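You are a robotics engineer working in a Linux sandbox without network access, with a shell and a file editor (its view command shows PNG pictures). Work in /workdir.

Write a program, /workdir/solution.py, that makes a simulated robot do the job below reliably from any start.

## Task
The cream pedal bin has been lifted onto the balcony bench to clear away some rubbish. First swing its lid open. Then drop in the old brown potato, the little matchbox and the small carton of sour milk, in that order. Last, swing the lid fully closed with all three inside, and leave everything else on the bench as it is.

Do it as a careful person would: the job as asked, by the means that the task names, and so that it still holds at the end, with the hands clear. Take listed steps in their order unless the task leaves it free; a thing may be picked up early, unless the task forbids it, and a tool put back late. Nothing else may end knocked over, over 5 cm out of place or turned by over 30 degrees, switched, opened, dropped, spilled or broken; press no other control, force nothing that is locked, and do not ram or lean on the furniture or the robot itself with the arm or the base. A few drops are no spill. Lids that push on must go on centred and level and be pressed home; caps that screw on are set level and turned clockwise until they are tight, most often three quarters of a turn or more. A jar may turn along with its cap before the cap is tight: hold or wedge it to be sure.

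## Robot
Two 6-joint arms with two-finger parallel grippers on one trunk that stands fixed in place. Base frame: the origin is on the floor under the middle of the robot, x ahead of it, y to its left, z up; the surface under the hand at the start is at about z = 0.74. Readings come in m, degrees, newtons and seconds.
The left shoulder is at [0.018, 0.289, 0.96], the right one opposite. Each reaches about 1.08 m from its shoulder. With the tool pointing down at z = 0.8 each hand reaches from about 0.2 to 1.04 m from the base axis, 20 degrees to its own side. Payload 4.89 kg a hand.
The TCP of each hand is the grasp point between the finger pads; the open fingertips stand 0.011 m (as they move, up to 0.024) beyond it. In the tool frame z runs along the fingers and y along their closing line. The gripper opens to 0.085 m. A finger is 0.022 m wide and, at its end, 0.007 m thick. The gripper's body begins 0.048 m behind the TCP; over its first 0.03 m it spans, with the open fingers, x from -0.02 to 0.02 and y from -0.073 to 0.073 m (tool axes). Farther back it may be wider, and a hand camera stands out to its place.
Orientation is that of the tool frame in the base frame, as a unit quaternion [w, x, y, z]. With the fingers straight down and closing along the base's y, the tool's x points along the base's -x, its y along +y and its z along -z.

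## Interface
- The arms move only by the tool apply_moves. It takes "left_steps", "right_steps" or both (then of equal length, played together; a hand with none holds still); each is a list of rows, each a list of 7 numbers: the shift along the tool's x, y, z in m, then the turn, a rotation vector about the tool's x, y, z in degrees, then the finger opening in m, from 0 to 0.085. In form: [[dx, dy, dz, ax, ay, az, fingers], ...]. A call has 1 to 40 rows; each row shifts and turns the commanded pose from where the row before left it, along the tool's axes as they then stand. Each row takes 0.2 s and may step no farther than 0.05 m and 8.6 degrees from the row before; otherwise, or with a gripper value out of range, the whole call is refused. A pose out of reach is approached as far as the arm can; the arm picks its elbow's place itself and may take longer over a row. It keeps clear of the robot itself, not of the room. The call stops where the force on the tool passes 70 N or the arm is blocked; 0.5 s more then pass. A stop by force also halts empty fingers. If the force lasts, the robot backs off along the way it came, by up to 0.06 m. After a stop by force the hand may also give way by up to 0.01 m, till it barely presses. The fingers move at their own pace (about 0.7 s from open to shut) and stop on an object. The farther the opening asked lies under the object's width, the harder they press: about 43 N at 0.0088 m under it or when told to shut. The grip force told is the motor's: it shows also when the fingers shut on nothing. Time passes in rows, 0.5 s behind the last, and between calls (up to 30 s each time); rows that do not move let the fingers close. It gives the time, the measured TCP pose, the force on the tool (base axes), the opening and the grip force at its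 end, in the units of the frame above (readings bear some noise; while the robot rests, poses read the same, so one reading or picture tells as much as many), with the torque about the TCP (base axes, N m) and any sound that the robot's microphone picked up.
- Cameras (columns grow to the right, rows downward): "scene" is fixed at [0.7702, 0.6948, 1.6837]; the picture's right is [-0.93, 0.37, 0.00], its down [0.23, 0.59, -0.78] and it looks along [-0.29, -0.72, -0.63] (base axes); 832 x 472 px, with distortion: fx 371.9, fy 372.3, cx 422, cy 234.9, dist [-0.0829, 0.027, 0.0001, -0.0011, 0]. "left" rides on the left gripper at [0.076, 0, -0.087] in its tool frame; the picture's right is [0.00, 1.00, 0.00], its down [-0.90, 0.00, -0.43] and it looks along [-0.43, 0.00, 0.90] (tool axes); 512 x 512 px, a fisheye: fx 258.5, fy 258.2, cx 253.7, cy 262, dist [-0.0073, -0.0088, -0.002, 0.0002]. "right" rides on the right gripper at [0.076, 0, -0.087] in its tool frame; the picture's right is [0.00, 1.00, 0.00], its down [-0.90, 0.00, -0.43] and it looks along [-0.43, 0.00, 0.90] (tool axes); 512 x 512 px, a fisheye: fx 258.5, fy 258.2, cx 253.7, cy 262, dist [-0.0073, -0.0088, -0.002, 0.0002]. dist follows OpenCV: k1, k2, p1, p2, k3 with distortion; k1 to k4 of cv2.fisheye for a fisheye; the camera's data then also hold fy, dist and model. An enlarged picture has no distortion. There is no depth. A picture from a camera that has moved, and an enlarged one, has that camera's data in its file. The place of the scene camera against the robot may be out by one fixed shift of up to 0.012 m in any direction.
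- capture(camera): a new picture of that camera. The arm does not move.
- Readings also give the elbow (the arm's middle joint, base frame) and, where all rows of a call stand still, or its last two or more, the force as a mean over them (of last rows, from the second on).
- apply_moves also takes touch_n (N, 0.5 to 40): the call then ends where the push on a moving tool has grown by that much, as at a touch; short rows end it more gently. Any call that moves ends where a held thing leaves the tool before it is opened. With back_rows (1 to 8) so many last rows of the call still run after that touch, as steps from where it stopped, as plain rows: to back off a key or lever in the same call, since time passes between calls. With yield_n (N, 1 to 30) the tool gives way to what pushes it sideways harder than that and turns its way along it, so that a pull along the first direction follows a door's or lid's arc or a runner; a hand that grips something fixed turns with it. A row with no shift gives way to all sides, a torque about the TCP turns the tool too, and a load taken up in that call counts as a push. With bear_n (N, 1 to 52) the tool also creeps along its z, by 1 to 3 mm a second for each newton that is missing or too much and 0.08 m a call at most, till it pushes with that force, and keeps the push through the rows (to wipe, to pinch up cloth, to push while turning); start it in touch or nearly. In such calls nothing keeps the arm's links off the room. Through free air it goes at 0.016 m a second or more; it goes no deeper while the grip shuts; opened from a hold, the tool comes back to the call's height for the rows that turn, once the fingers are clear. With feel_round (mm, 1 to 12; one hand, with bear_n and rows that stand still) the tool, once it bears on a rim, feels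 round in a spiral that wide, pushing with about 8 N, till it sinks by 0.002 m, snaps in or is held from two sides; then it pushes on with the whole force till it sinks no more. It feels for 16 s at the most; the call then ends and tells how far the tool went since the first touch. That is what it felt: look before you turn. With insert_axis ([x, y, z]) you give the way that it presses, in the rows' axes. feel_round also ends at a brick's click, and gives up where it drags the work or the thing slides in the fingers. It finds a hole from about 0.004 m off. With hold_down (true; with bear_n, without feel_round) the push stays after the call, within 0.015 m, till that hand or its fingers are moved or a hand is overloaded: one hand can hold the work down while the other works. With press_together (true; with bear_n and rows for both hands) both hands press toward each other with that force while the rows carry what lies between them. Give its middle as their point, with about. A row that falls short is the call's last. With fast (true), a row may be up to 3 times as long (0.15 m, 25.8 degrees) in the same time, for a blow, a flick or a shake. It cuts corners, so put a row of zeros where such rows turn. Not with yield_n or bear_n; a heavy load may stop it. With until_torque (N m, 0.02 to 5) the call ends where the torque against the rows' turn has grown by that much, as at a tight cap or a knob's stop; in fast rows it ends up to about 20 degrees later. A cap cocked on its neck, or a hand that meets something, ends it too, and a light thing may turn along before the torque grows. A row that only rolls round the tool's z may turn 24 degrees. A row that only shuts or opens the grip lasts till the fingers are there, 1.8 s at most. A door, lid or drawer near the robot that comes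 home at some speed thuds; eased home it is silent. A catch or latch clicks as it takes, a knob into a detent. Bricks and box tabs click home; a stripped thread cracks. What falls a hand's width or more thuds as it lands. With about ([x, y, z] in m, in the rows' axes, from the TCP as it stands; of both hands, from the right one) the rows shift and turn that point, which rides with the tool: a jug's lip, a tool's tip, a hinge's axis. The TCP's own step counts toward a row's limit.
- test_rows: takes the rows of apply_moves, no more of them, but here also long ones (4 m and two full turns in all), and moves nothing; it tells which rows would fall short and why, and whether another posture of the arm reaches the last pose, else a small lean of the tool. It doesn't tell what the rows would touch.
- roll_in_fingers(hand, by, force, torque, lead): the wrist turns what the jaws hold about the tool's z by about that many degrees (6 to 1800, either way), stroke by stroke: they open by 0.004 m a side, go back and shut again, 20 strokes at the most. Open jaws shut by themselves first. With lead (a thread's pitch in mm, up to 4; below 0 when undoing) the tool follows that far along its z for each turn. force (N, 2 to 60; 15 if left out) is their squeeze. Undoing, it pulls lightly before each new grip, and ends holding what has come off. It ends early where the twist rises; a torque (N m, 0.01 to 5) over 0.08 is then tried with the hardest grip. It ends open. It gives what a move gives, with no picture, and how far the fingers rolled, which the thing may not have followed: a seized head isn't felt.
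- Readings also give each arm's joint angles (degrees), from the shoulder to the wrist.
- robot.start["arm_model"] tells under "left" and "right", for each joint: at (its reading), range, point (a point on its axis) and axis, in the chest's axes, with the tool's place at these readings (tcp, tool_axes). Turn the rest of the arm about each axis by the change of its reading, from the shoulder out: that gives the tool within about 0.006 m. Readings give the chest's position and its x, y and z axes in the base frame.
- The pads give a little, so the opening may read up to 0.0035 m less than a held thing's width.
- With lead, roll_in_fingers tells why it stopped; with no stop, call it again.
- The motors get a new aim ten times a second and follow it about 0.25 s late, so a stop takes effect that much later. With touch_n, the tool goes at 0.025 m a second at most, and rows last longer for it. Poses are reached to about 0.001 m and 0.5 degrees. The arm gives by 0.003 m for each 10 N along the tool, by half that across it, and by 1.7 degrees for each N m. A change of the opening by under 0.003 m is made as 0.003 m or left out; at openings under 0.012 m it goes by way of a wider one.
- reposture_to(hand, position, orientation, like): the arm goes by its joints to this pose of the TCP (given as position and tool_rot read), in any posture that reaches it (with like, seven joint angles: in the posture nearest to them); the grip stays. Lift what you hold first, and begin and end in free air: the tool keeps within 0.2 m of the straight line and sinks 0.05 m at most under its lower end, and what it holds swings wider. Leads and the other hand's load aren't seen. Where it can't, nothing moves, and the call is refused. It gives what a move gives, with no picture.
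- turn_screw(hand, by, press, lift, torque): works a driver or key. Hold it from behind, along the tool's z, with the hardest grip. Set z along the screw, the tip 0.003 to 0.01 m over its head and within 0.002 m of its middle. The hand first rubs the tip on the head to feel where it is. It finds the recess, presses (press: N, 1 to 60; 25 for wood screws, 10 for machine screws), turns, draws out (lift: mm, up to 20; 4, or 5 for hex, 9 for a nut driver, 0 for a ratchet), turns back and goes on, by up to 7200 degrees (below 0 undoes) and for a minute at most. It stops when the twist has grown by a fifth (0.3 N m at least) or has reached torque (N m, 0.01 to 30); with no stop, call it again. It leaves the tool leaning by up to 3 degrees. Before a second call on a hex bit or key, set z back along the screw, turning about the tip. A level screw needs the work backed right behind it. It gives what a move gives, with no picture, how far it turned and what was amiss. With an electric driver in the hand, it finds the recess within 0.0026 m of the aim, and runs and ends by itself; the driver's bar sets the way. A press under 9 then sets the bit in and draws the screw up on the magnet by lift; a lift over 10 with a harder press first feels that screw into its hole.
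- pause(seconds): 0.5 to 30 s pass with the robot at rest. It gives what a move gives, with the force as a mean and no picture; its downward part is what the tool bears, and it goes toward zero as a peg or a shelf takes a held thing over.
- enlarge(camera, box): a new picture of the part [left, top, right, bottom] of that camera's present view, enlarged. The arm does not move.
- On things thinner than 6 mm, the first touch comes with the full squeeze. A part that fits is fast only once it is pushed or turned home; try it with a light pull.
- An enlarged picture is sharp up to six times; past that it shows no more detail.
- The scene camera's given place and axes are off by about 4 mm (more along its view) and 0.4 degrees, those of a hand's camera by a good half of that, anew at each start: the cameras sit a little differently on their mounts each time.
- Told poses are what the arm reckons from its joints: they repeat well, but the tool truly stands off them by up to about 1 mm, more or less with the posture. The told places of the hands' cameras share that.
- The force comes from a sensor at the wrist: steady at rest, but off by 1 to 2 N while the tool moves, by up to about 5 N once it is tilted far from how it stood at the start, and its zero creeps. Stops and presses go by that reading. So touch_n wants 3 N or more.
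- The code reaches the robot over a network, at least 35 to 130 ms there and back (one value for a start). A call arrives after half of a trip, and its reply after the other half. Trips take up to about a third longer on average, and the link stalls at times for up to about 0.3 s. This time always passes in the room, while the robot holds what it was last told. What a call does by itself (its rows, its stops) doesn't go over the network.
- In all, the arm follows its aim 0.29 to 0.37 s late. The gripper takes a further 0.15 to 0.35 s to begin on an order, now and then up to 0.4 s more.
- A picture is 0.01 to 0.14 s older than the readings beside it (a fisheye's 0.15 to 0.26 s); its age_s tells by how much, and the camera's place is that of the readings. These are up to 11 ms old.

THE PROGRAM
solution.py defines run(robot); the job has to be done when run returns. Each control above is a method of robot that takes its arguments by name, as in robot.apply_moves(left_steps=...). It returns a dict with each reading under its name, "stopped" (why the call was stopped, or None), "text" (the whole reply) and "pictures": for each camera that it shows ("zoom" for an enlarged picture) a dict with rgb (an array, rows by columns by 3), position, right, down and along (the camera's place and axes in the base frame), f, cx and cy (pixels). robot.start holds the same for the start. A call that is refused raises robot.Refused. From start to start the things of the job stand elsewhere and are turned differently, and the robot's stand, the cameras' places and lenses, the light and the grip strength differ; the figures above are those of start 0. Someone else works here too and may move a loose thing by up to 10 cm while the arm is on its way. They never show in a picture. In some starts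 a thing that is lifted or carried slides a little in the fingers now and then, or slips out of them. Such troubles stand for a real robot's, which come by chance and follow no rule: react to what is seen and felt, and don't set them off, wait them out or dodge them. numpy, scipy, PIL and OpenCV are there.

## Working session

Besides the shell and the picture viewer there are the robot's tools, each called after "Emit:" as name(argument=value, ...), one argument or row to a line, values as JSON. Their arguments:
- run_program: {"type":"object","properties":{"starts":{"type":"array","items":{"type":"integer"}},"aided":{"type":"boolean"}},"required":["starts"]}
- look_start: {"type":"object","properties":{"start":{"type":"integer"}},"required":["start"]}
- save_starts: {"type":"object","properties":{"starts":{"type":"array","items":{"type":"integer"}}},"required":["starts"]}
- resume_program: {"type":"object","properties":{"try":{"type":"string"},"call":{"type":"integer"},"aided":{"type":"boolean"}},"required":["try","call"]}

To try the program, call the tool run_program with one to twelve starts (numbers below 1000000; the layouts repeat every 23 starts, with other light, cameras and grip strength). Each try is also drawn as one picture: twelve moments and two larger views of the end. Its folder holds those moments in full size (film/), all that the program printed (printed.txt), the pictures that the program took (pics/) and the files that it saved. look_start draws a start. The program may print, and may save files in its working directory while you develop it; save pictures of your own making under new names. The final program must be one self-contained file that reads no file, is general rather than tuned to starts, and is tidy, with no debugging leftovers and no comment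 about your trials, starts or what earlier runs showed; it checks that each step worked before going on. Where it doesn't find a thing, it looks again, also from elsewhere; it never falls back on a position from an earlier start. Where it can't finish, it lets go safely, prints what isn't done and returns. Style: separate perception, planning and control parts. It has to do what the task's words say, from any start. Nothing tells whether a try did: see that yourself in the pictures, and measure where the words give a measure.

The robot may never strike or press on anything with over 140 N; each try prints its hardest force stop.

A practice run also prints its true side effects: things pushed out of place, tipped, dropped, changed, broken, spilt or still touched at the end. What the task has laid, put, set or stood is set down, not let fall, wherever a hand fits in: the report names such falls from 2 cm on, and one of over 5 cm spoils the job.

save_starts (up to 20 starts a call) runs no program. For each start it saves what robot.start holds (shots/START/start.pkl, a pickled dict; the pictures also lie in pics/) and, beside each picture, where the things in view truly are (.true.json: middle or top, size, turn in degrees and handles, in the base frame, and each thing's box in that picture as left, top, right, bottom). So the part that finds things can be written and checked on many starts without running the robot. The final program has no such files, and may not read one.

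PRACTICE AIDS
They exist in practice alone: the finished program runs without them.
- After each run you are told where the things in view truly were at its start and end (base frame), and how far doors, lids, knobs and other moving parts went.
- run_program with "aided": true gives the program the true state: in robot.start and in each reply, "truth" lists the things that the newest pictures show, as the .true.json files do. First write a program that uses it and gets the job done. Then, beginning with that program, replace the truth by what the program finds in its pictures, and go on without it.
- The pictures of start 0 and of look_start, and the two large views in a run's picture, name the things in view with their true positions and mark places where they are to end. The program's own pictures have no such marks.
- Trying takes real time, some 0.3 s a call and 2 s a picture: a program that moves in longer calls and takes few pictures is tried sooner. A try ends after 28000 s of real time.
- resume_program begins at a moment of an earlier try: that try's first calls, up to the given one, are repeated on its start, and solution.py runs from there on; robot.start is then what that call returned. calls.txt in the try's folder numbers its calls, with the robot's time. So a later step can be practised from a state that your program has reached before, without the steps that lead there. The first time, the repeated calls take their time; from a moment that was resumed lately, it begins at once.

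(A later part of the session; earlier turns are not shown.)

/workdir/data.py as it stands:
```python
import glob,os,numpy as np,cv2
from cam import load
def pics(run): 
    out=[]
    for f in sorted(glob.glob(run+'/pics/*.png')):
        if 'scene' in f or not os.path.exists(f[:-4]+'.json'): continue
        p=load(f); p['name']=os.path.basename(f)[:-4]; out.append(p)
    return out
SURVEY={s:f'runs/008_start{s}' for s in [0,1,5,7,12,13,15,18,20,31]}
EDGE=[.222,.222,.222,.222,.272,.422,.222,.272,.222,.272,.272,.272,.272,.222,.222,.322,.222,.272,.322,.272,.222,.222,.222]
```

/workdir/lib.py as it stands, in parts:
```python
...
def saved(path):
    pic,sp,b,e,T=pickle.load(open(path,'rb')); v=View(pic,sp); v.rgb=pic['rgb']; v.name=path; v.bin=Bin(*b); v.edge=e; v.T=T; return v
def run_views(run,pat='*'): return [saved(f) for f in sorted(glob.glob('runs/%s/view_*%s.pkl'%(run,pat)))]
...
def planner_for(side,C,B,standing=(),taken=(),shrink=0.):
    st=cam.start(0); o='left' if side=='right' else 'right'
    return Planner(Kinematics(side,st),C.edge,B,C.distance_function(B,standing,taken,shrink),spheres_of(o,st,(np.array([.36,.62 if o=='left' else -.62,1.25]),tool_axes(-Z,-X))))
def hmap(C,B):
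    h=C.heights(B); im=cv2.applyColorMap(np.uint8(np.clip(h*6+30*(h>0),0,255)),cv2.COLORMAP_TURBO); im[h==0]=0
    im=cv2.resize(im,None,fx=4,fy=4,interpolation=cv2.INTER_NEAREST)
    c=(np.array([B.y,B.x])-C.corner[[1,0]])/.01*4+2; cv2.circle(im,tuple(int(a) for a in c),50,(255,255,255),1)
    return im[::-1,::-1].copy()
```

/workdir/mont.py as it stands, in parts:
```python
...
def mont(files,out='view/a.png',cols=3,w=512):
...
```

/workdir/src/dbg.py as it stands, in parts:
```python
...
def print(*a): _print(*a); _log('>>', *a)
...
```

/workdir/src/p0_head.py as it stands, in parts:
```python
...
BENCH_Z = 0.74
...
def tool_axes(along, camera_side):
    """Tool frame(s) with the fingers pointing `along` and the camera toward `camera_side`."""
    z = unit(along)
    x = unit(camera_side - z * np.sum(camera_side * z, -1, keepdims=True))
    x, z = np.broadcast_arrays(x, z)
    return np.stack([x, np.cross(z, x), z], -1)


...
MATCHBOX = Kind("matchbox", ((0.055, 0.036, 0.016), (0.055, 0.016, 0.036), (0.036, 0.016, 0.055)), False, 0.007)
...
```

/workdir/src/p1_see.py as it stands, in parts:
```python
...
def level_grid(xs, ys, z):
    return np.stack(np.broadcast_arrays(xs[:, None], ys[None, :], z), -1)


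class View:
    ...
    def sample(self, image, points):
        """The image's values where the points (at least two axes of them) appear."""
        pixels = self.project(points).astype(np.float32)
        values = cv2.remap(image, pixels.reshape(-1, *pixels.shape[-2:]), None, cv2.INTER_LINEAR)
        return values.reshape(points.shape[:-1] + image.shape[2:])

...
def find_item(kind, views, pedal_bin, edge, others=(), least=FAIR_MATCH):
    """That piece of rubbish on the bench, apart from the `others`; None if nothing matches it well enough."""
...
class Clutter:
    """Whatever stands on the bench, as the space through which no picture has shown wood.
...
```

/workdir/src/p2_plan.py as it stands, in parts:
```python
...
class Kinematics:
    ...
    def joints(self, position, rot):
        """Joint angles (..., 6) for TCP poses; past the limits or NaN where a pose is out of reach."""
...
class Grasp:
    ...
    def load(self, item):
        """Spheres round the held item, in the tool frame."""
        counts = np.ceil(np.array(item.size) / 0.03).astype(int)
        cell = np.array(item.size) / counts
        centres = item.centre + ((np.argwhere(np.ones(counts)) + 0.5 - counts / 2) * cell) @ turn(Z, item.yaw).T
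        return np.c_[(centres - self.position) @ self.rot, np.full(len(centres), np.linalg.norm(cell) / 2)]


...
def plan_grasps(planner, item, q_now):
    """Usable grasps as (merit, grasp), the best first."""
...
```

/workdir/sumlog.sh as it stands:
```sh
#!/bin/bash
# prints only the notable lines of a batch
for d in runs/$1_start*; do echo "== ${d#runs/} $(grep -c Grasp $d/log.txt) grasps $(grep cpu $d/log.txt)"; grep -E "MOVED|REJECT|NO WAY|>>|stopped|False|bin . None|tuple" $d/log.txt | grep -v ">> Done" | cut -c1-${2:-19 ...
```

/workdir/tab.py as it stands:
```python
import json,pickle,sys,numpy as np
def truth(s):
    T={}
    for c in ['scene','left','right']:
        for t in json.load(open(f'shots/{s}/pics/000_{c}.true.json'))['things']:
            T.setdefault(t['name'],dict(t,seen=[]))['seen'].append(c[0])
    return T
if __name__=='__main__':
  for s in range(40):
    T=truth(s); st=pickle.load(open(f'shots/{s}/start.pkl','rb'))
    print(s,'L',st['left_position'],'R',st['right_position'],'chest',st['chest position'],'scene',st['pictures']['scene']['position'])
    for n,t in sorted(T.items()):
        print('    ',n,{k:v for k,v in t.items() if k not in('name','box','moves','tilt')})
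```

Emit:
run_program(
  starts=[8,9,11,15,16,17,18,19,20,21,22],
  aided=true,
)

```text
start 8: the program ran to its end; ended at 425 s after 111 calls; force stops 0; side effects: none; picture: runs/013_start8/film.png
truly, at the start (base frame, m): pedal bin lid middle [0.678, 0.05, 1.103], turned to -0.0 degrees (shut 0.0, open 94.0); potato middle [0.34, -0.146, 0.766], turned -98.0 degrees; pedal bin middle [0.678, 0.049, 0.912], turned 171.0 degrees; matches box middle [0.454, 0.27, 0.748], turned 91.0 degrees; milk box middle [0.551, -0.128, 0.795], turned 0.0 degrees
truly, at the end (base frame, m): pedal bin lid middle [0.678, 0.05, 1.103], turned to -0.0 degrees (shut 0.0, open 94.0); pedal bin middle [0.678, 0.049, 0.912], turned 171.0 degrees; peg ring sixth ring peg middle [0.585, 0.84, 1.305], turned to -0.0 degrees (shut 0.0, open 24.0); peg ring seventh ring peg middle [0.668, 0.864, 1.305], turned to -0.0 degrees (shut 0.0, open 24.0); stone bean mill runner stone middle [0.55, -0.85, 0.941], turned to 0.0 degrees (shut 0.0, open 360.0); peg ring middle [0.59, 0.98, 1.457], turned 90.0 degrees
truly, parts that move: pedal bin lid turns from 0 (shut) to 94 (open) degrees: -0 at the start, -0 to 90.8 on the way, -0 at the end; peg ring fifth ring peg turns from 0 (shut) to 24 (open) degrees: -0 at the start, -0 to -0 on the way, -0 at the end; peg ring sixth ring peg turns from 0 (shut) to 24 (open) degrees: -0 at the start, -0 to -0 on the way, -0 at the end; peg ring seventh ring peg turns from 0 (shut) to 24 (open) degrees: -0 at the start, -0 to -0 on the way, -0 at the end; stone bean mill runner stone turns from 0 (shut) to 360 (open) degrees: 0 at the start, 0 to 0 on the way, 0 at the end; pedal turns from 0 (shut) to 6 (open) degrees: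 -0 at the start, -0 to -0 on the way, -0 at the end; iron heat dial turns from 0 (shut) to 270 (open) degrees: 0 at the start, 0 to 0 on the way, 0 at the end
Done: all three are in the bin and its lid is shut.

start 9: the program ran to its end; ended at 578 s after 182 calls; force stops 0; side effects: none; picture: runs/013_start9/film.png
truly, at the start (base frame, m): pedal bin lid middle [0.636, 0.129, 1.103], turned to -0.0 degrees (shut 0.0, open 94.0); potato middle [0.476, -0.107, 0.766], turned -38.0 degrees; pedal bin middle [0.637, 0.129, 0.912], turned -73.0 degrees; matches box middle [0.614, 0.356, 0.748], turned 115.0 degrees; milk box middle [0.315, -0.291, 0.795], turned -93.0 degrees
truly, at the end (base frame, m): pedal bin lid middle [0.779, 0.172, 1.214], turned to 94.0 degrees (shut 0.0, open 94.0); pedal bin middle [0.637, 0.129, 0.912], turned -73.0 degrees; matches box middle [0.702, 0.326, 0.748], turned 114.0 degrees; milk box middle [0.315, -0.291, 0.795], turned -93.0 degrees; stone bean mill runner stone middle [0.6, -0.8, 0.941], turned to 0.0 degrees (shut 0.0, open 360.0)
truly, parts that move: pedal bin lid turns from 0 (shut) to 94 (open) degrees: -0 at the start, -0 to 94 on the way, 94 at the end; peg ring fifth ring peg turns from 0 (shut) to 24 (open) degrees: -0 at the start, -0 to -0 on the way, -0 at the end; peg ring sixth ring peg turns from 0 (shut) to 24 (open) degrees: -0 at the start, -0 to -0 on the way, -0 at the end; peg ring fourth ring peg turns from 0 (shut) to 24 (open) degrees: -0 at the start, -0 to -0 on the way, -0 at the end; stone bean mill runner stone turns from 0 (shut) to 360 (open) degrees: 0 at the start, 0 to 0 on the way, 0 at the end; pedal turns from 0 (shut) to 6 (open) degrees: -0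 at the start, -0 to -0 on the way, -0 at the end; second balcony window slides from 0 (shut) to 588 (open) mm: 0 at the start, 0 to 0 on the way, 0 at the end; iron heat dial turns from 0 (shut) to 270 (open) degrees: 0 at the start, 0 to 0 on the way, 0 at the end
Matchbox: the fingers missed it.
No hand gets at the matchbox.
No hand gets at the matchbox.
No hand gets at the matchbox.
No hand gets at the matchbox.
No hand gets at the matchbox.
No hand gets at the matchbox.
No hand gets at the matchbox.
No hand gets at the matchbox.
Giving up: the matchbox could not be picked up.
Not done: drop in the matchbox, drop in the milk carton, shut the lid.

start 11: the program ran to its end; ended at 526 s after 149 calls; force stops 0; side effects: none; picture: runs/013_start11/film.png
truly, at the start (base frame, m): pedal bin lid middle [0.736, 0.155, 1.103], turned to -0.0 degrees (shut 0.0, open 94.0); potato middle [0.508, -0.042, 0.766], turned 32.0 degrees; pedal bin middle [0.736, 0.154, 0.912], turned 178.0 degrees; matches box middle [0.372, 0.394, 0.748], turned 172.0 degrees; milk box middle [0.544, -0.228, 0.795], turned -14.0 degrees
truly, at the end (base frame, m): pedal bin lid middle [0.736, 0.155, 1.103], turned to -0.0 degrees (shut 0.0, open 94.0); pedal bin middle [0.736, 0.154, 0.912], turned 178.0 degrees; peg ring fifth ring peg middle [0.554, 0.97, 1.305], turned to -0.0 degrees (shut 0.0, open 24.0); stone bean mill runner stone middle [0.6, -0.75, 0.941], turned to 0.0 degrees (shut 0.0, open 360.0); peg ring sixth ring peg middle [0.635, 0.94, 1.305], turned to -0.0 degrees (shut 0.0, open 24.0); iron heat dial middle [0.48, 0.595, 0.819], turned to 0.0 degrees (shut 0.0, open 270.0)
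truly, parts that move: pedal bin lid turns from 0 (shut) to 94 (open) degrees: -0 at the start, -0 to 91 on the way, -0 at the end; peg ring fifth ring peg turns from 0 (shut) to 24 (open) degrees: -0 at the start, -0 to -0 on the way, -0 at the end; peg ring sixth ring peg turns from 0 (shut) to 24 (open) degrees: -0 at the start, -0 to -0 on the way, -0 at the end; iron heat dial turns from 0 (shut) to 270 (open) degrees: 0 at the start, 0 to 0 on the way, 0 at the end; stone bean mill runner stone turns from 0 (shut) to 360 (open) degrees: 0 at the start, 0 to 0 on the way, 0 at the end; pedal turns from 0 (shut) to 6 (open) degrees: -0 at the start, -0 to -0 on the way, -0 at the end
Milk carton: it slipped out of the fingers.
Done: all three are in the bin and its lid is shut.

start 15: the program ran to its end; ended at 348 s after 102 calls; force stops 0; side effects: none; picture: runs/013_start15/film.png
truly, at the start (base frame, m): pedal bin lid middle [0.465, 0.09, 1.103], turned to -0.0 degrees (shut 0.0, open 94.0); potato middle [0.699, 0.023, 0.766], turned 98.0 degrees; pedal bin middle [0.465, 0.091, 0.912], turned 15.0 degrees; matches box middle [0.72, 0.226, 0.748], turned 178.0 degrees; milk box middle [0.377, -0.191, 0.795], turned 14.0 degrees
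truly, at the end (base frame, m): pedal bin lid middle [0.465, 0.09, 1.103], turned to -0.0 degrees (shut 0.0, open 94.0); pedal bin middle [0.465, 0.091, 0.912], turned 15.0 degrees
truly, parts that move: pedal bin lid turns from 0 (shut) to 94 (open) degrees: -0 at the start, -0 to 94 on the way, -0 at the end; peg ring fifth ring peg turns from 0 (shut) to 24 (open) degrees: -0 at the start, -0 to -0 on the way, -0 at the end; peg ring sixth ring peg turns from 0 (shut) to 24 (open) degrees: -0 at the start, -0 to -0 on the way, -0 at the end; stone bean mill runner stone turns from 0 (shut) to 360 (open) degrees: 0 at the start, 0 to 0 on the way, 0 at the end; pedal turns from 0 (shut) to 6 (open) degrees: -0 at the start, -0 to -0 on the way, -0 at the end; iron heat dial turns from 0 (shut) to 270 (open) degrees: 0 at the start, 0 to 0 on the way, 0 at the end
Done: all three are in the bin and its lid is shut.

start 16: the program ran to its end; ended at 386 s after 111 calls; force stops 0; side effects: none; picture: runs/013_start16/film.png
truly, at the start (base frame, m): pedal bin lid middle [0.526, 0.136, 1.103], turned to -0.0 degrees (shut 0.0, open 94.0); potato middle [0.483, -0.134, 0.766], turned 141.0 degrees; pedal bin middle [0.526, 0.137, 0.912], turned -1.0 degrees; matches box middle [0.407, 0.375, 0.748], turned 33.0 degrees; milk box middle [0.358, -0.022, 0.795], turned 102.0 degrees
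truly, at the end (base frame, m): pedal bin lid middle [0.526, 0.136, 1.103], turned to -0.0 degrees (shut 0.0, open 94.0); pedal bin middle [0.526, 0.137, 0.912], turned -1.0 degrees; stone bean mill runner stone middle [0.55, -0.75, 0.941], turned to 0.0 degrees (shut 0.0, open 360.0); iron heat dial middle [0.43, 0.595, 0.819], turned to 0.0 degrees (shut 0.0, open 270.0); stone bean mill middle [0.522, -0.758, 0.906], turned -90.0 degrees
truly, parts that move: pedal bin lid turns from 0 (shut) to 94 (open) degrees: -0 at the start, -0 to 94 on the way, -0 at the end; peg ring fifth ring peg turns from 0 (shut) to 24 (open) degrees: -0 at the start, -0 to -0 on the way, -0 at the end; peg ring sixth ring peg turns from 0 (shut) to 24 (open) degrees: -0 at the start, -0 to -0 on the way, -0 at the end; iron heat dial turns from 0 (shut) to 270 (open) degrees: 0 at the start, 0 to 0 on the way, 0 at the end; stone bean mill runner stone turns from 0 (shut) to 360 (open) degrees: 0 at the start, 0 to 0 on the way, 0 at the end; pedal turns from 0 (shut) to 6 (open) degrees: -0 at the start, -0 to -0 on the way, -0 at the end
Potato: the bin's mouth was not where expected.
Done: all three are in the bin and its lid is shut.

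start 17: the program ran to its end; ended at 469 s after 117 calls; force stops 0; side effects: none; picture: runs/013_start17/film.png
truly, at the start (base frame, m): pedal bin lid middle [0.671, 0.052, 1.103], turned to -0.0 degrees (shut 0.0, open 94.0); potato middle [0.34, -0.101, 0.766], turned -31.0 degrees; pedal bin middle [0.672, 0.052, 0.912], turned -98.0 degrees; matches box middle [0.601, 0.253, 0.748], turned -178.0 degrees; milk box middle [0.522, -0.255, 0.795], turned 60.0 degrees
truly, at the end (base frame, m): pedal bin lid middle [0.671, 0.052, 1.103], turned to -0.0 degrees (shut 0.0, open 94.0); pedal bin middle [0.672, 0.052, 0.912], turned -98.0 degrees
truly, parts that move: pedal bin lid turns from 0 (shut) to 94 (open) degrees: -0 at the start, -0 to 94 on the way, -0 at the end; peg ring fifth ring peg turns from 0 (shut) to 24 (open) degrees: -0 at the start, -0 to -0 on the way, -0 at the end; peg ring sixth ring peg turns from 0 (shut) to 24 (open) degrees: -0 at the start, -0 to -0 on the way, -0 at the end; peg ring seventh ring peg turns from 0 (shut) to 24 (open) degrees: -0 at the start, -0 to -0 on the way, -0 at the end; pedal turns from 0 (shut) to 6 (open) degrees: -0 at the start, -0 to -0 on the way, -0 at the end; iron heat dial turns from 0 (shut) to 270 (open) degrees: 0 at the start, 0 to 0 on the way, 0 at the end; stone bean mill runner stone turns from 0 (shut) to 360 (open) degrees: 0 at the start, 0 to 0 on the way, 0 at the end; peg ring fourth ring peg turns from 0 (shut) to 24 (open) degrees: -0 at the start, -0 to -0 on the way, -0 at the end
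Done: all three are in the bin and its lid is shut.

start 18: the program ran to its end; ended at 404 s after 108 calls; force stops 0; side effects: none; picture: runs/013_start18/film.png
truly, at the start (base frame, m): pedal bin lid middle [0.752, 0.124, 1.103], turned to -0.0 degrees (shut 0.0, open 94.0); potato middle [0.475, 0.037, 0.766], turned 122.0 degrees; pedal bin middle [0.753, 0.124, 0.912], turned -77.0 degrees; matches box middle [0.525, 0.304, 0.748], turned -171.0 degrees; milk box middle [0.409, -0.272, 0.795], turned 13.0 degrees
truly, at the end (base frame, m): pedal bin lid middle [0.752, 0.124, 1.103], turned to -0.0 degrees (shut 0.0, open 94.0); pedal bin middle [0.753, 0.124, 0.912], turned -77.0 degrees
truly, parts that move: pedal bin lid turns from 0 (shut) to 94 (open) degrees: -0 at the start, -0 to 91.3 on the way, -0 at the end; peg ring fifth ring peg turns from 0 (shut) to 24 (open) degrees: -0 at the start, -0 to -0 on the way, -0 at the end; peg ring sixth ring peg turns from 0 (shut) to 24 (open) degrees: -0 at the start, -0 to -0 on the way, -0 at the end; stone bean mill runner stone turns from 0 (shut) to 360 (open) degrees: 0 at the start, 0 to 0 on the way, 0 at the end; pedal turns from 0 (shut) to 6 (open) degrees: -0 at the start, -0 to -0 on the way, -0 at the end; second balcony window slides from 0 (shut) to 588 (open) mm: 0 at the start, 0 to 0 on the way, 0 at the end; iron heat dial turns from 0 (shut) to 270 (open) degrees: 0 at the start, 0 to 0 on the way, 0 at the end
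Matchbox: the bin's mouth was not where expected.
Done: all three are in the bin and its lid is shut.

start 19: the program ran to its end; ended at 606 s after 168 calls; force stops 0; side effects: loose peg was pushed out of place; picture: runs/013_start19/film.png
truly, at the start (base frame, m): pedal bin lid middle [0.592, 0.065, 1.103], turned to -0.0 degrees (shut 0.0, open 94.0); potato middle [0.381, -0.048, 0.766], turned -17.0 degrees; pedal bin middle [0.591, 0.065, 0.912], turned 81.0 degrees; matches box middle [0.571, 0.304, 0.748], turned 17.0 degrees; milk box middle [0.492, -0.193, 0.795], turned -47.0 degrees
truly, at the end (base frame, m): pedal bin lid middle [0.592, 0.065, 1.103], turned to -0.0 degrees (shut 0.0, open 94.0); pedal bin middle [0.591, 0.065, 0.912], turned 81.0 degrees; stone bean mill runner stone middle [0.6, -0.8, 0.941], turned to 0.0 degrees (shut 0.0, open 360.0)
truly, parts that move: pedal bin lid turns from 0 (shut) to 94 (open) degrees: -0 at the start, -0 to 91 on the way, -0 at the end; peg ring sixth ring peg turns from 0 (shut) to 24 (open) degrees: -0 at the start, -0 to -0 on the way, -0 at the end; stone bean mill runner stone turns from 0 (shut) to 360 (open) degrees: 0 at the start, 0 to 0 on the way, 0 at the end; pedal turns from 0 (shut) to 6 (open) degrees: -0 at the start, -0 to -0 on the way, -0 at the end; iron heat dial turns from 0 (shut) to 270 (open) degrees: 0 at the start, 0 to 0 on the way, 0 at the end
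Milk carton: it slipped out of the fingers.
Milk carton: it slipped out of the fingers.
Done: all three are in the bin and its lid is shut.

start 20: the program ran to its end; ended at 586 s after 150 calls; force stops 0; side effects: none; picture: runs/013_start20/film.png
truly, at the start (base frame, m): pedal bin lid middle [0.665, 0.084, 1.103], turned to -0.0 degrees (shut 0.0, open 94.0); potato middle [0.264, -0.263, 0.766], turned 104.0 degrees; pedal bin middle [0.665, 0.085, 0.912], turned -9.0 degrees; matches box middle [0.432, 0.062, 0.748], turned -21.0 degrees; milk box middle [0.359, -0.153, 0.795], turned 142.0 degrees
truly, at the end (base frame, m): pedal bin lid middle [0.665, 0.084, 1.103], turned to -0.0 degrees (shut 0.0, open 94.0); pedal bin middle [0.665, 0.085, 0.912], turned -9.0 degrees; stone bean mill runner stone middle [0.55, -0.85, 0.941], turned to 0.0 degrees (shut 0.0, open 360.0)
truly, parts that move: pedal bin lid turns from 0 (shut) to 94 (open) degrees: -0 at the start, -0 to 94 on the way, -0 at the end; peg ring sixth ring peg turns from 0 (shut) to 24 (open) degrees: -0 at the start, -0 to -0 on the way, -0 at the end; peg ring seventh ring peg turns from 0 (shut) to 24 (open) degrees: -0 at the start, -0 to -0 on the way, -0 at the end; stone bean mill runner stone turns from 0 (shut) to 360 (open) degrees: 0 at the start, 0 to 0 on the way, 0 at the end; peg ring fifth ring peg turns from 0 (shut) to 24 (open) degrees: -0 at the start, -0 to -0 on the way, -0 at the end; pedal turns from 0 (shut) to 6 (open) degrees: -0 at the start, -0 to -0 on the way, -0 at the end
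Potato: it slipped out of the fingers.
Done: all three are in the bin and its lid is shut.

start 21: the program ran to its end; ended at 400 s after 112 calls; force stops 0; side effects: none; picture: runs/013_start21/film.png
truly, at the start (base frame, m): pedal bin lid middle [0.525, 0.156, 1.103], turned to -0.0 degrees (shut 0.0, open 94.0); potato middle [0.381, -0.061, 0.766], turned 157.0 degrees; pedal bin middle [0.524, 0.156, 0.912], turned 68.0 degrees; matches box middle [0.545, 0.428, 0.748], turned -10.0 degrees; milk box middle [0.428, -0.183, 0.795], turned -131.0 degrees
truly, at the end (base frame, m): pedal bin lid middle [0.525, 0.156, 1.103], turned to -0.0 degrees (shut 0.0, open 94.0); pedal bin middle [0.524, 0.156, 0.912], turned 68.0 degrees; stone bean mill runner stone middle [0.55, -0.75, 0.941], turned to 0.0 degrees (shut 0.0, open 360.0); iron heat dial middle [0.43, 0.595, 0.819], turned to 0.0 degrees (shut 0.0, open 270.0); stone bean mill middle [0.522, -0.758, 0.906], turned -90.0 degrees
truly, parts that move: pedal bin lid turns from 0 (shut) to 94 (open) degrees: -0 at the start, -0 to 90.8 on the way, -0 at the end; peg ring fifth ring peg turns from 0 (shut) to 24 (open) degrees: -0 at the start, -0 to -0 on the way, -0 at the end; peg ring sixth ring peg turns from 0 (shut) to 24 (open) degrees: -0 at the start, -0 to -0 on the way, -0 at the end; iron heat dial turns from 0 (shut) to 270 (open) degrees: 0 at the start, 0 to 0 on the way, 0 at the end; stone bean mill runner stone turns from 0 (shut) to 360 (open) degrees: 0 at the start, 0 to 0 on the way, 0 at the end; pedal turns from 0 (shut) to 6 (open) degrees: -0 at the start, -0 to -0 on the way, -0 at the end
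Done: all three are in the bin and its lid is shut.

start 22: the program ran to its end; ended at 436 s after 111 calls; force stops 0; side effects: none; picture: runs/013_start22/film.png
truly, at the start (base frame, m): pedal bin lid middle [0.708, 0.126, 1.103], turned to -0.0 degrees (shut 0.0, open 94.0); potato middle [0.362, 0.052, 0.766], turned -17.0 degrees; pedal bin middle [0.708, 0.127, 0.912], turned -3.0 degrees; matches box middle [0.599, 0.404, 0.748], turned 20.0 degrees; milk box middle [0.473, -0.216, 0.795], turned -131.0 degrees
truly, at the end (base frame, m): pedal bin lid middle [0.708, 0.126, 1.103], turned to -0.0 degrees (shut 0.0, open 94.0); pedal bin middle [0.708, 0.127, 0.912], turned -3.0 degrees; stone bean mill runner stone middle [0.55, -0.8, 0.941], turned to 0.0 degrees (shut 0.0, open 360.0); iron heat dial middle [0.43, 0.545, 0.819], turned to 0.0 degrees (shut 0.0, open 270.0)
truly, parts that move: pedal bin lid turns from 0 (shut) to 94 (open) degrees: -0 at the start, -0 to 91.4 on the way, -0 at the end; peg ring fifth ring peg turns from 0 (shut) to 24 (open) degrees: -0 at the start, -0 to -0 on the way, -0 at the end; peg ring sixth ring peg turns from 0 (shut) to 24 (open) degrees: -0 at the start, -0 to -0 on the way, -0 at the end; peg ring seventh ring peg turns from 0 (shut) to 24 (open) degrees: -0 at the start, -0 to -0 on the way, -0 at the end; iron heat dial turns from 0 (shut) to 270 (open) degrees: 0 at the start, 0 to 0 on the way, 0 at the end; stone bean mill runner stone turns from 0 (shut) to 360 (open) degrees: 0 at the start, 0 to 0 on the way, 0 at the end; pedal turns from 0 (shut) to 6 (open) degrees: -0 at the start, -0 to -0 on the way, -0 at the end; second balcony window slides from 0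 (shut) to 588 (open) mm: 0 at the start, 0 to 0 on the way, 0 at the end
Done: all three are in the bin and its lid is shut.
```

```bash
cd /workdir; ./sumlog.sh 013 220 | awk '!/No hand gets/ || !seen[$0]++' | head -70; grep -h " last " runs/013*/log.txt | awk '{print $6}' | sort | tr '\n' ' '; grep -c -i thud runs/013*/log.txt | tr '\n' ' '
```

```text
== 013_start11 4 grasps cpu 78
  added False 45
   #91 MOVED milk box [0.544, -0.228, 0.795] -14.0 -> [0.543, -0.234, 0.798] -17.0 17 tcp [0.543, -0.225, 0.827] [0.359, -0.62, 1.25]
   #93 stopped in row 7 (left hand): the held thing left the tool; the commanded pose is now the  ['heard: thud'] [0.4842, -0.0783, 0.9748] [0.3594, -0.6199, 1.2503]
>> Milk carton: it slipped out of the fingers.
  added False 0
   #128 MOVED potato [0.714, 0.17, 0.79] 139.0 -> [0.698, 0.181, 0.79] 132.0 0 tcp [0.716, 0.166, 0.976] [0.361, -0.62, 1.25]
== 013_start15 3 grasps cpu 44
   #81 MOVED potato [0.481, 0.107, 0.79] 88.0 -> [0.52, 0.125, 0.792] 103.0 43 tcp [0.361, 0.62, 1.249] [0.46, 0.065, 0.975]
== 013_start16 3 grasps cpu 49
  mouth False
>> Potato: the bin's mouth was not where expected.
   #90 MOVED potato [0.525, 0.157, 0.79] 127.0 -> [0.543, 0.178, 0.79] 145.0 0 tcp [0.359, 0.619, 1.25] [0.499, 0.131, 0.977]
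   #90 MOVED matches box [0.472, 0.074, 0.772] 2.0 -> [0.475, 0.076, 0.779] 3.0 165 tcp [0.359, 0.619, 1.25] [0.499, 0.131, 0.977]
== 013_start17 3 grasps cpu 54
   #91 MOVED potato [0.645, 0.039, 0.79] -111.0 -> [0.631, 0.032, 0.791] -93.0 3 tcp [0.687, 0.068, 0.977] [0.363, -0.621, 1.25]
   #91 MOVED matches box [0.709, 0.121, 0.772] 40.0 -> [0.706, 0.128, 0.772] 26.0 180 tcp [0.687, 0.068, 0.977] [0.363, -0.621, 1.25]
== 013_start18 3 grasps cpu 51
  mouth False
>> Matchbox: the bin's mouth was not where expected.
== 013_start19 5 grasps cpu 76
   #79 MOVED milk box [0.492, -0.192, 0.795] -48.0 -> [0.431, -0.256, 0.76] -52.0 90 tcp [0.361, 0.62, 1.25] [0.492, -0.192, 0.932]
   #79 stopped in row 8 (right hand): the held thing left the tool; the commanded pose is now the [] [0.3609, 0.6201, 1.2495] [0.4924, -0.192, 0.9317]
>> Milk carton: it slipped out of the fingers.
  added False 21
   #109 MOVED milk box [0.43, -0.256, 0.76] -52.0 -> [0.437, -0.249, 0.76] -54.0 90 tcp [0.359, 0.62, 1.25] [0.451, -0.258, 0.864]
   #109 stopped in row 7 (right hand): the held thing left the tool; the commanded pose is now the [] [0.3591, 0.6203, 1.25] [0.4509, -0.2579, 0.8637]
>> Milk carton: it slipped out of the fingers.
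  added False 0
   #143 MOVED potato [0.592, 0.059, 0.79] -156.0 -> [0.609, 0.055, 0.79] -149.0 0 tcp [0.362, 0.62, 1.25] [0.596, 0.06, 0.925]
== 013_start20 6 grasps cpu 75
   #46 stopped in row 17 (right hand): the held thing left the tool; the commanded pose is now th ['heard: thud'] [0.3595, 0.6191, 1.2503] [0.4263, -0.1817, 1.0284]
>> Potato: it slipped out of the fingers.
   #47 MOVED potato [0.318, -0.218, 0.769] -111.0 -> [0.334, -0.224, 0.766] -112.0 0 tcp [0.359, 0.619, 1.25] [0.426, -0.182, 1.028]
  added False 0
   #84 MOVED potato [0.703, 0.115, 0.794] -93.0 -> [0.693, 0.108, 0.792] -90.0 43 tcp [0.625, 0.031, 1.178] [0.36, -0.62, 1.249]
   #125 MOVED potato [0.693, 0.108, 0.792] -90.0 -> [0.717, 0.109, 0.792] -105.0 43 tcp [0.361, 0.619, 1.25] [0.658, 0.105, 0.978]
   #125 MOVED matches box [0.638, 0.085, 0.772] 9.0 -> [0.662, 0.041, 0.772] 95.0 0 tcp [0.361, 0.619, 1.25] [0.658, 0.105, 0.978]
   #140 MOVED milk box [0.619, 0.095, 0.791] 107.0 -> [0.619, 0.093, 0.784] 107.0 90 tcp [0.358, 0.618, 1.252] [0.621, -0.06, 1.092]
== 013_start21 3 grasps cpu 49
   #88 MOVED potato [0.527, 0.132, 0.79] -41.0 -> [0.581, 0.15, 0.793] -67.0 19 tcp [0.36, 0.62, 1.251] [0.518, 0.128, 0.973]
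   #89 MOVED potato [0.581, 0.15, 0.793] -67.0 -> [0.572, 0.148, 0.79] -66.0 0 tcp [0.36, 0.62, 1.251] [0.518, 0.128, 1.215]
== 013_start22 3 grasps cpu 48
   #86 MOVED potato [0.721, 0.129, 0.792] -32.0 -> [0.705, 0.138, 0.792] -29.0 43 tcp [0.359, 0.619, 1.249] [0.736, 0.122, 0.978]
== 013_start8 4 grasps cpu 52
   #88 MOVED potato [0.654, 0.062, 0.79] -56.0 -> [0.637, 0.072, 0.79] -96.0 0 tcp [0.656, 0.06, 0.976] [0.36, -0.621, 1.25]
== 013_start9 4 grasps cpu 136
   #60 MOVED matches box [0.614, 0.356, 0.748] 115.0 -> [0.702, 0.326, 0.748] 114.0 0 tcp [0.612, 0.356, 0.764] [0.36, -0.62, 1.25]
  #64 grip False ask 0.0340 0.034 0.0
>> Matchbox: the fingers missed it.
  #68 NO WAY
>> No hand gets at the matchbox.
  #84 NO WAY
  #100 NO WAY
  #116 NO WAY
  #132 NO WAY
  #148 NO WAY
  #164 NO WAY
  #180 NO WAY
>> Giving up: the matchbox could not be picked up.
>> Not done: drop in the matchbox, drop in the milk carton, shut the lid.
'm-0.00', 'm0.48', 'm0.62', 'm0.65', 'm0.66', 'm0.67', 'm0.68', 'm0.69', 'm0.69', 'm0.69', 'm0.69', 'm0.70', 'm0.71', 'm0.73', 'm0.73', 'm0.73', 'm0.73', 'm0.74', 'm0.76', 'm0.76', 'm0.76', 'm0.78', 'm0.78', 'm0.79', 'm0.79', 'm0.79', 'm0.79', 'm0.80', 'm0.80', 'm0.80', 'm0.81', 'm0.81', 'm0.82', 'm0.82', 'm0.83', 'm0.88', runs/013_start11/log.txt:2 runs/013_start15/log.txt:2 runs/013_start16/log.txt:2 runs/013_start17/log.txt:1 runs/013_start18/log.txt:1 runs/013_start19/log.txt:1 runs/013_start20/log.txt:2 runs/013_start21/log.txt:2 runs/013_start22/log.txt:2 runs/013_start8/log.txt:1 runs/013_start9/log.txt:1 
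```

```bash
cd /workdir && for s in 11 19 20; do echo == $s; grep -vE "^bin|^  #[0-9]+ Swing" runs/013_start$s/log.txt | cut -c1-170 | sed -n '4,60p' | grep -B4 -A8 -m2 slipped; done
```

```text
== 11
  last ([0.54, -0.225, 0.795], 159, 'm0.73', ([-4.0, 3.0, 0.0], -7))
   #91 MOVED milk box [0.544, -0.228, 0.795] -14.0 -> [0.543, -0.234, 0.798] -17.0 17 tcp [0.543, -0.225, 0.827] [0.359, -0.62, 1.25]
  #91 grip True ask 0.0330 0.0376 25.8
   #93 stopped in row 7 (left hand): the held thing left the tool; the commanded pose is now the  ['heard: thud'] [0.4842, -0.0783, 0.9748] [0.3594, -0.6199, 1.2503]
>> Milk carton: it slipped out of the fingers.
  added False 0
  find milk carton 7 ([0.438, -0.137, 0.795], 3, 'm0.85', ([-4.0, -1.0, 0.0], -1)) 
  #116 Grasp left merit 0.044 tilt 0 w 0.040 o 0.070
  close milk carton ([0.441, -0.135, 0.795], 3, 'm0.99', ([-1.0, 1.0, 0.0], -1)) 
  last ([0.441, -0.135, 0.795], 6, 'm0.80', ([-1.0, 1.0, 0.0], 2))
  #121 grip True ask 0.0330 0.0364 23.9
  #124 Drop left merit 0.134 [0.716, 0.167, 0.976]
  #127 release 0.0364 23.8 [-0.1, -0.7, -2.1]
== 19
  last ([0.493, -0.193, 0.795], 132, 'm0.73', ([1.0, 0.0, 0.0], -1))
  #78 grip True ask 0.0330 0.0383 28.5
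   #79 MOVED milk box [0.492, -0.192, 0.795] -48.0 -> [0.431, -0.256, 0.76] -52.0 90 tcp [0.361, 0.62, 1.25] [0.492, -0.192, 0.932]
   #79 stopped in row 8 (right hand): the held thing left the tool; the commanded pose is now the [] [0.3609, 0.6201, 1.2495] [0.4924, -0.192, 0.9317]
>> Milk carton: it slipped out of the fingers.
  added False 21
  find milk carton 7 ([0.43, -0.258, 0.76], 39, 'm0.95', ([-1.0, -2.0, 0.0], -89)) 
  #103 Grasp right merit 0.035 tilt 11 w 0.060 o 0.085
  close milk carton ([0.432, -0.255, 0.76], 39, 'm0.95', ([1.0, 1.0, 0.0], -89)) 
  last ([0.432, -0.256, 0.76], 39, 'm0.65', ([1.0, 0.0, 0.0], -89))
  #108 grip True ask 0.0530 0.0608 28.9
   #109 MOVED milk box [0.43, -0.256, 0.76] -52.0 -> [0.437, -0.249, 0.76] -54.0 90 tcp [0.359, 0.62, 1.25] [0.451, -0.258, 0.864]
   #109 stopped in row 7 (right hand): the held thing left the tool; the commanded pose is now the [] [0.3591, 0.6203, 1.25] [0.4509, -0.2579, 0.8637]
>> Milk carton: it slipped out of the fingers.
  added False 0
  find milk carton 7 ([0.438, -0.251, 0.76], 36, 'm0.95', ([1.0, -2.0, 0.0], -90)) 
  #133 Grasp right merit 0.041 tilt 0 w 0.060 o 0.085
  close milk carton ([0.44, -0.247, 0.76], 36, 'm0.91', ([3.0, 2.0, 0.0], -90)) 
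  last ([0.434, -0.253, 0.76], 36, 'm0.62', ([-3.0, -4.0, 0.0], -90))
  #138 grip True ask 0.0530 0.0581 18.9
  #140 Drop right merit 0.138 [0.596, 0.061, 0.925]
  #142 release 0.0581 18.1 [-0.2, -0.1, -3.4]
== 20
  close potato ([0.268, -0.264, 0.766], 96, 'm0.93', ([4.0, -1.0, 0.0], -8)) 
  last ([0.265, -0.262, 0.766], 87, 'm0.76', ([1.0, 1.0, 0.0], -17))
  #44 grip True ask 0.0571 0.0685 37.5
   #46 stopped in row 17 (right hand): the held thing left the tool; the commanded pose is now th ['heard: thud'] [0.3595, 0.6191, 1.2503] [0.4263, -0.1817, 1.0284]
>> Potato: it slipped out of the fingers.
   #47 MOVED potato [0.318, -0.218, 0.769] -111.0 -> [0.334, -0.224, 0.766] -112.0 0 tcp [0.359, 0.619, 1.25] [0.426, -0.182, 1.028]
  added False 0
  find potato 7 ([0.329, -0.225, 0.766], 54, 'm0.81', ([-5.0, -1.0, 0.0], -14)) 
  find matchbox 7 ([0.429, 0.063, 0.748], 159, 'm0.80', ([-3.0, 1.0, 0.0], 0)) 
  find milk carton 7 ([0.356, -0.152, 0.795], 141, 'm0.92', ([-3.0, 0.0, 0.0], -2)) 
  #71 Grasp left merit 0.014 tilt 8 w 0.069 o 0.085
  close potato ([0.336, -0.234, 0.766], 54, 'm0.82', ([2.0, -10.0, 0.0], -14)) 
  #73 Grasp left merit 0.021 tilt 8 w 0.062 o 0.085
```

```bash
cd /workdir && python3 - <<'EOF'
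import pickle,glob
last={}
for f in sorted(glob.glob('runs/013_start19/view_*.pkl')):
    T=pickle.load(open(f,'rb'))[4]
    for n,t in T.items():
        if 'ring' in n or 'bin' in n: continue
        k=(t['centre'],t.get('yaw'))
        if n not in last and f.split('view_')[1][:3]<'025': print('   ',n,k,t.get('size'))
        if n in last and (abs(last[n][0][0]-k[0][0])+abs(last[n][0][1]-k[0][1])>.004): print(f[-22:],n,last[n],'->',k)
        last[n]=k
EOF
ls runs/013_start19 | head -5; sed -n 76,82p runs/013_start19/calls.txt | cut -c1-200
```

```text
    potato ([0.381, -0.048, 0.766], -17.0) [0.083, 0.058, 0.053]
    matches box ([0.571, 0.304, 0.748], 17.0) [0.055, 0.036, 0.016]
    milk box ([0.492, -0.193, 0.795], -47.0) [0.06, 0.04, 0.11]
    stone bean mill runner stone ([0.6, -0.8, 0.941], None) None
    iron plug ([0.888, 0.49, 0.95], -90.0) [0.036, 0.04, 0.043]
9/view_037_pick_up.pkl clothes peg ([0.628, -0.242, 0.749], 90.0) -> ([0.705, -0.239, 0.749], 88.0)
_mouth_is_in_place.pkl potato ([0.381, -0.048, 0.766], -17.0) -> ([0.616, 0.059, 1.166], -156.0)
ew_051_measure_bin.pkl potato ([0.616, 0.059, 1.166], -156.0) -> ([0.592, 0.059, 0.79], -156.0)
ew_051_measure_bin.pkl clothes peg ([0.705, -0.239, 0.749], 88.0) -> ([0.629, -0.31, 0.749], 91.0)
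_mouth_is_in_place.pkl matches box ([0.571, 0.304, 0.748], 17.0) -> ([0.625, 0.08, 1.142], 54.0)
ew_069_measure_bin.pkl matches box ([0.625, 0.08, 1.142], 54.0) -> ([0.51, 0.113, 0.772], 59.0)
ew_069_measure_bin.pkl clothes peg ([0.629, -0.31, 0.749], 91.0) -> ([0.68, -0.232, 0.749], 92.0)
9/view_074_pick_up.pkl clothes peg ([0.68, -0.232, 0.749], 92.0) -> ([0.654, -0.302, 0.749], 89.0)
ew_082_measure_bin.pkl milk box ([0.492, -0.193, 0.795], -47.0) -> ([0.431, -0.256, 0.76], -52.0)
9/view_104_pick_up.pkl clothes peg ([0.654, -0.302, 0.749], 89.0) -> ([0.705, -0.239, 0.749], 88.0)
ew_112_measure_bin.pkl milk box ([0.431, -0.256, 0.76], -52.0) -> ([0.437, -0.249, 0.76], -54.0)
ew_112_measure_bin.pkl clothes peg ([0.705, -0.239, 0.749], 88.0) -> ([0.704, -0.308, 0.749], 90.0)
9/view_134_pick_up.pkl clothes peg ([0.704, -0.308, 0.749], 90.0) -> ([0.679, -0.165, 0.749], 90.0)
view_137_last_look.pkl clothes peg ([0.679, -0.165, 0.749], 90.0) -> ([0.704, -0.308, 0.749], 90.0)
ew_147_measure_bin.pkl potato ([0.592, 0.059, 0.79], -156.0) -> ([0.609, 0.055, 0.79], -149.0)
ew_147_measure_bin.pkl milk box ([0.437, -0.249, 0.76], -54.0) -> ([0.555, 0.052, 0.814], -97.0)
ew_162_measure_bin.pkl clothes peg ([0.704, -0.308, 0.749], 90.0) -> ([0.628, -0.242, 0.749], 90.0)
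calls.txt
film
film.png
log.txt
pics
76 270.1 s apply_moves
77 270.2 s capture
78 272.9 s apply_moves
79 275.1 s apply_moves
80 277.2 s pause
81 286.0 s apply_moves
82 286.1 s capture
```

View /workdir/runs/013_start19/film.png

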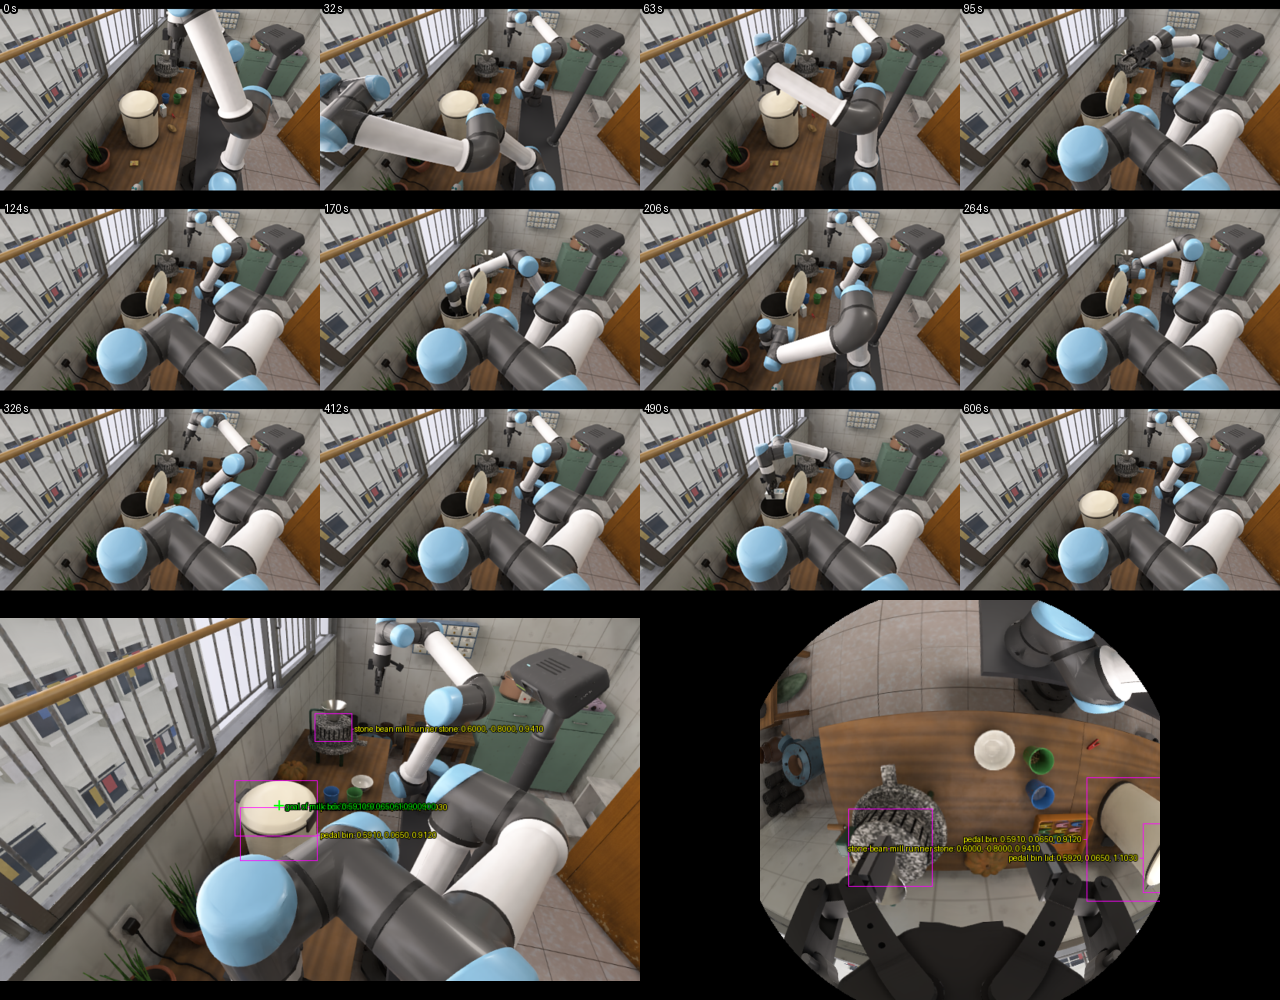

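```bash
cd /workdir && cat > plan.py <<'EOF'
# top-down rectified views: python3 plan.py run x0 x1 y0 y1 n1 n2 ...
from lib import *
import sys
run=sys.argv[1]; x0,x1,y0,y1=map(float,sys.argv[2:6]); ims=[]
for n in sys.argv[6:]:
    f=glob.glob('runs/%s/view_%03d_*.pkl'%(run,int(n)))[0]; v=saved(f)
    g=level_grid(np.arange(x1,x0,-.001),np.arange(y1,y0,-.001),BENCH_Z+.005)
    im=v.sample(np.ascontiguousarray(v.rgb[...,::-1]),g); cv2.putText(im,f.split('view_')[1][:-4],(4,14),0,.5,(0,255,255),1); ims.append(im)
mont(ims,cols=min(len(ims),4),w=380)
EOF
ls runs/013_start19/view* | sed 's/.*view_//; s/.pkl//' | tr '\n' ' '; python3 plan.py 013_start19 .25 .7 -.45 .05 2 74 77 86 104 107 116 134
```

```text
003_survey 005_survey 007_survey 009_survey 012_survey 014_survey 016_survey 018_measure_bin 020_measure_bin 030_measure_bin 033_measure_bin 037_pick_up 040_last_look 044_mouth_is_in_place 051_measure_bin 054_measure_bin 056_pick_up 059_last_look 063_mouth_is_in_place 069_measure_bin 071_measure_bin 074_pick_up 077_last_look 082_measure_bin 085_measure_bin 088_survey 090_survey 092_survey 094_survey 097_survey 099_survey 101_survey 104_pick_up 107_last_look 112_measure_bin 115_measure_bin 118_survey 120_survey 122_survey 124_survey 127_survey 129_survey 131_survey 134_pick_up 137_last_look 147_measure_bin 150_measure_bin 162_measure_bin 165_measure_bin Traceback (most recent call last):
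  File "/workdir/plan.py", line 6, in <module>
    f=glob.glob('runs/%s/view_%03d_*.pkl'%(run,int(n)))[0]; v=saved(f)
      ~~~~~~~~~~~~~~~~~~~~~~~~~~~~~~~~~~~~~~~~~~~~~~~~~^^^
IndexError: list index out of range
```

```bash
cd /workdir && python3 plan.py 013_start19 .25 .7 -.45 .05 3 37 74 88 104 118 134 162
```

```text
(no output)
```

View /workdir/view/a.png

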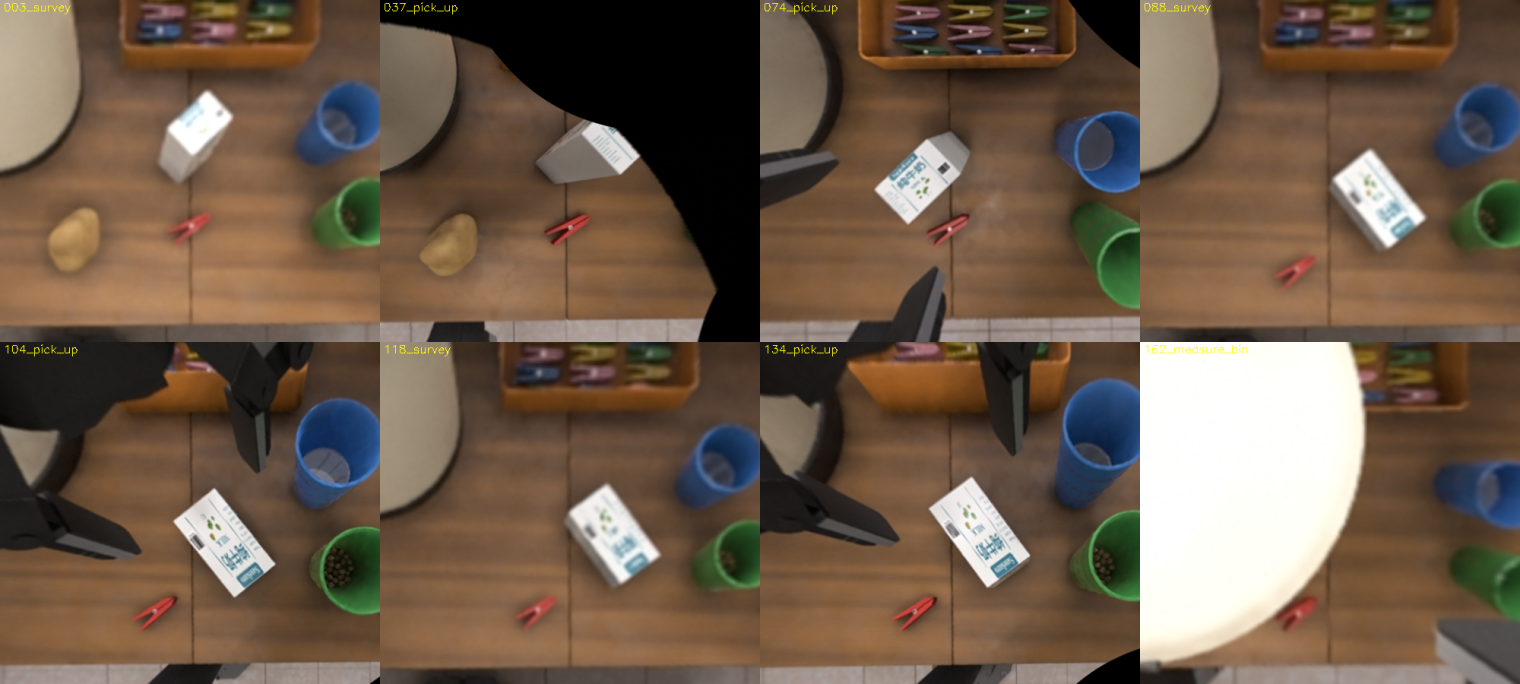

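```bash
cd /workdir && cat > t27.py <<'EOF'
from lib import *
run='013_start9'
V=run_views(run); W=[v for v in V if 'survey' in v.name]
B=V[-1].bin; e=V[-1].edge; print(B,e)
C=Clutter(W[7:14],B,e)
for v in V: 
    if 'survey' not in v.name: pass
it=find_item(MATCHBOX,W[7:14],B,e); print(it)
for side in ('left','right'):
  for sh in (0,.008,.02,.05):
    P=planner_for(side,C,B,(),[it],sh); G=plan_grasps(P,it,P.arm.joints(np.array([.36,.62 if side=='left' else -.62,1.25]),tool_axes(-Z,-X))); print(side,sh,len(G),G and round(G[0][0],3))
ims=[hmap(C,B)[:, :500]]+[v.rgb[...,::-1].copy() for v in (W[11],W[12])]
mont(ims,cols=3,w=500)
EOF
python3 t27.py
```

```text
Bin(x=np.float64(0.6373157728401553), y=np.float64(0.12939536307749028), facing=np.float64(197.0), lid=94.0) 0.266
Item(kind=Kind(name='matchbox', rests=((0.055, 0.036, 0.016), (0.055, 0.016, 0.036), (0.036, 0.016, 0.055)), rounded=False, squeeze=0.007), centre=array([0.705, 0.321, 0.748]), yaw=np.int64(114), size=(0.055, 0.036, 0.016), match=np.float64(0.6871871297152345))
left 0 0 []
left 0.008 0 []
left 0.02 0 []
left 0.05 38 0.025
right 0 0 []
right 0.008 0 []
right 0.02 0 []
right 0.05 0 []
```

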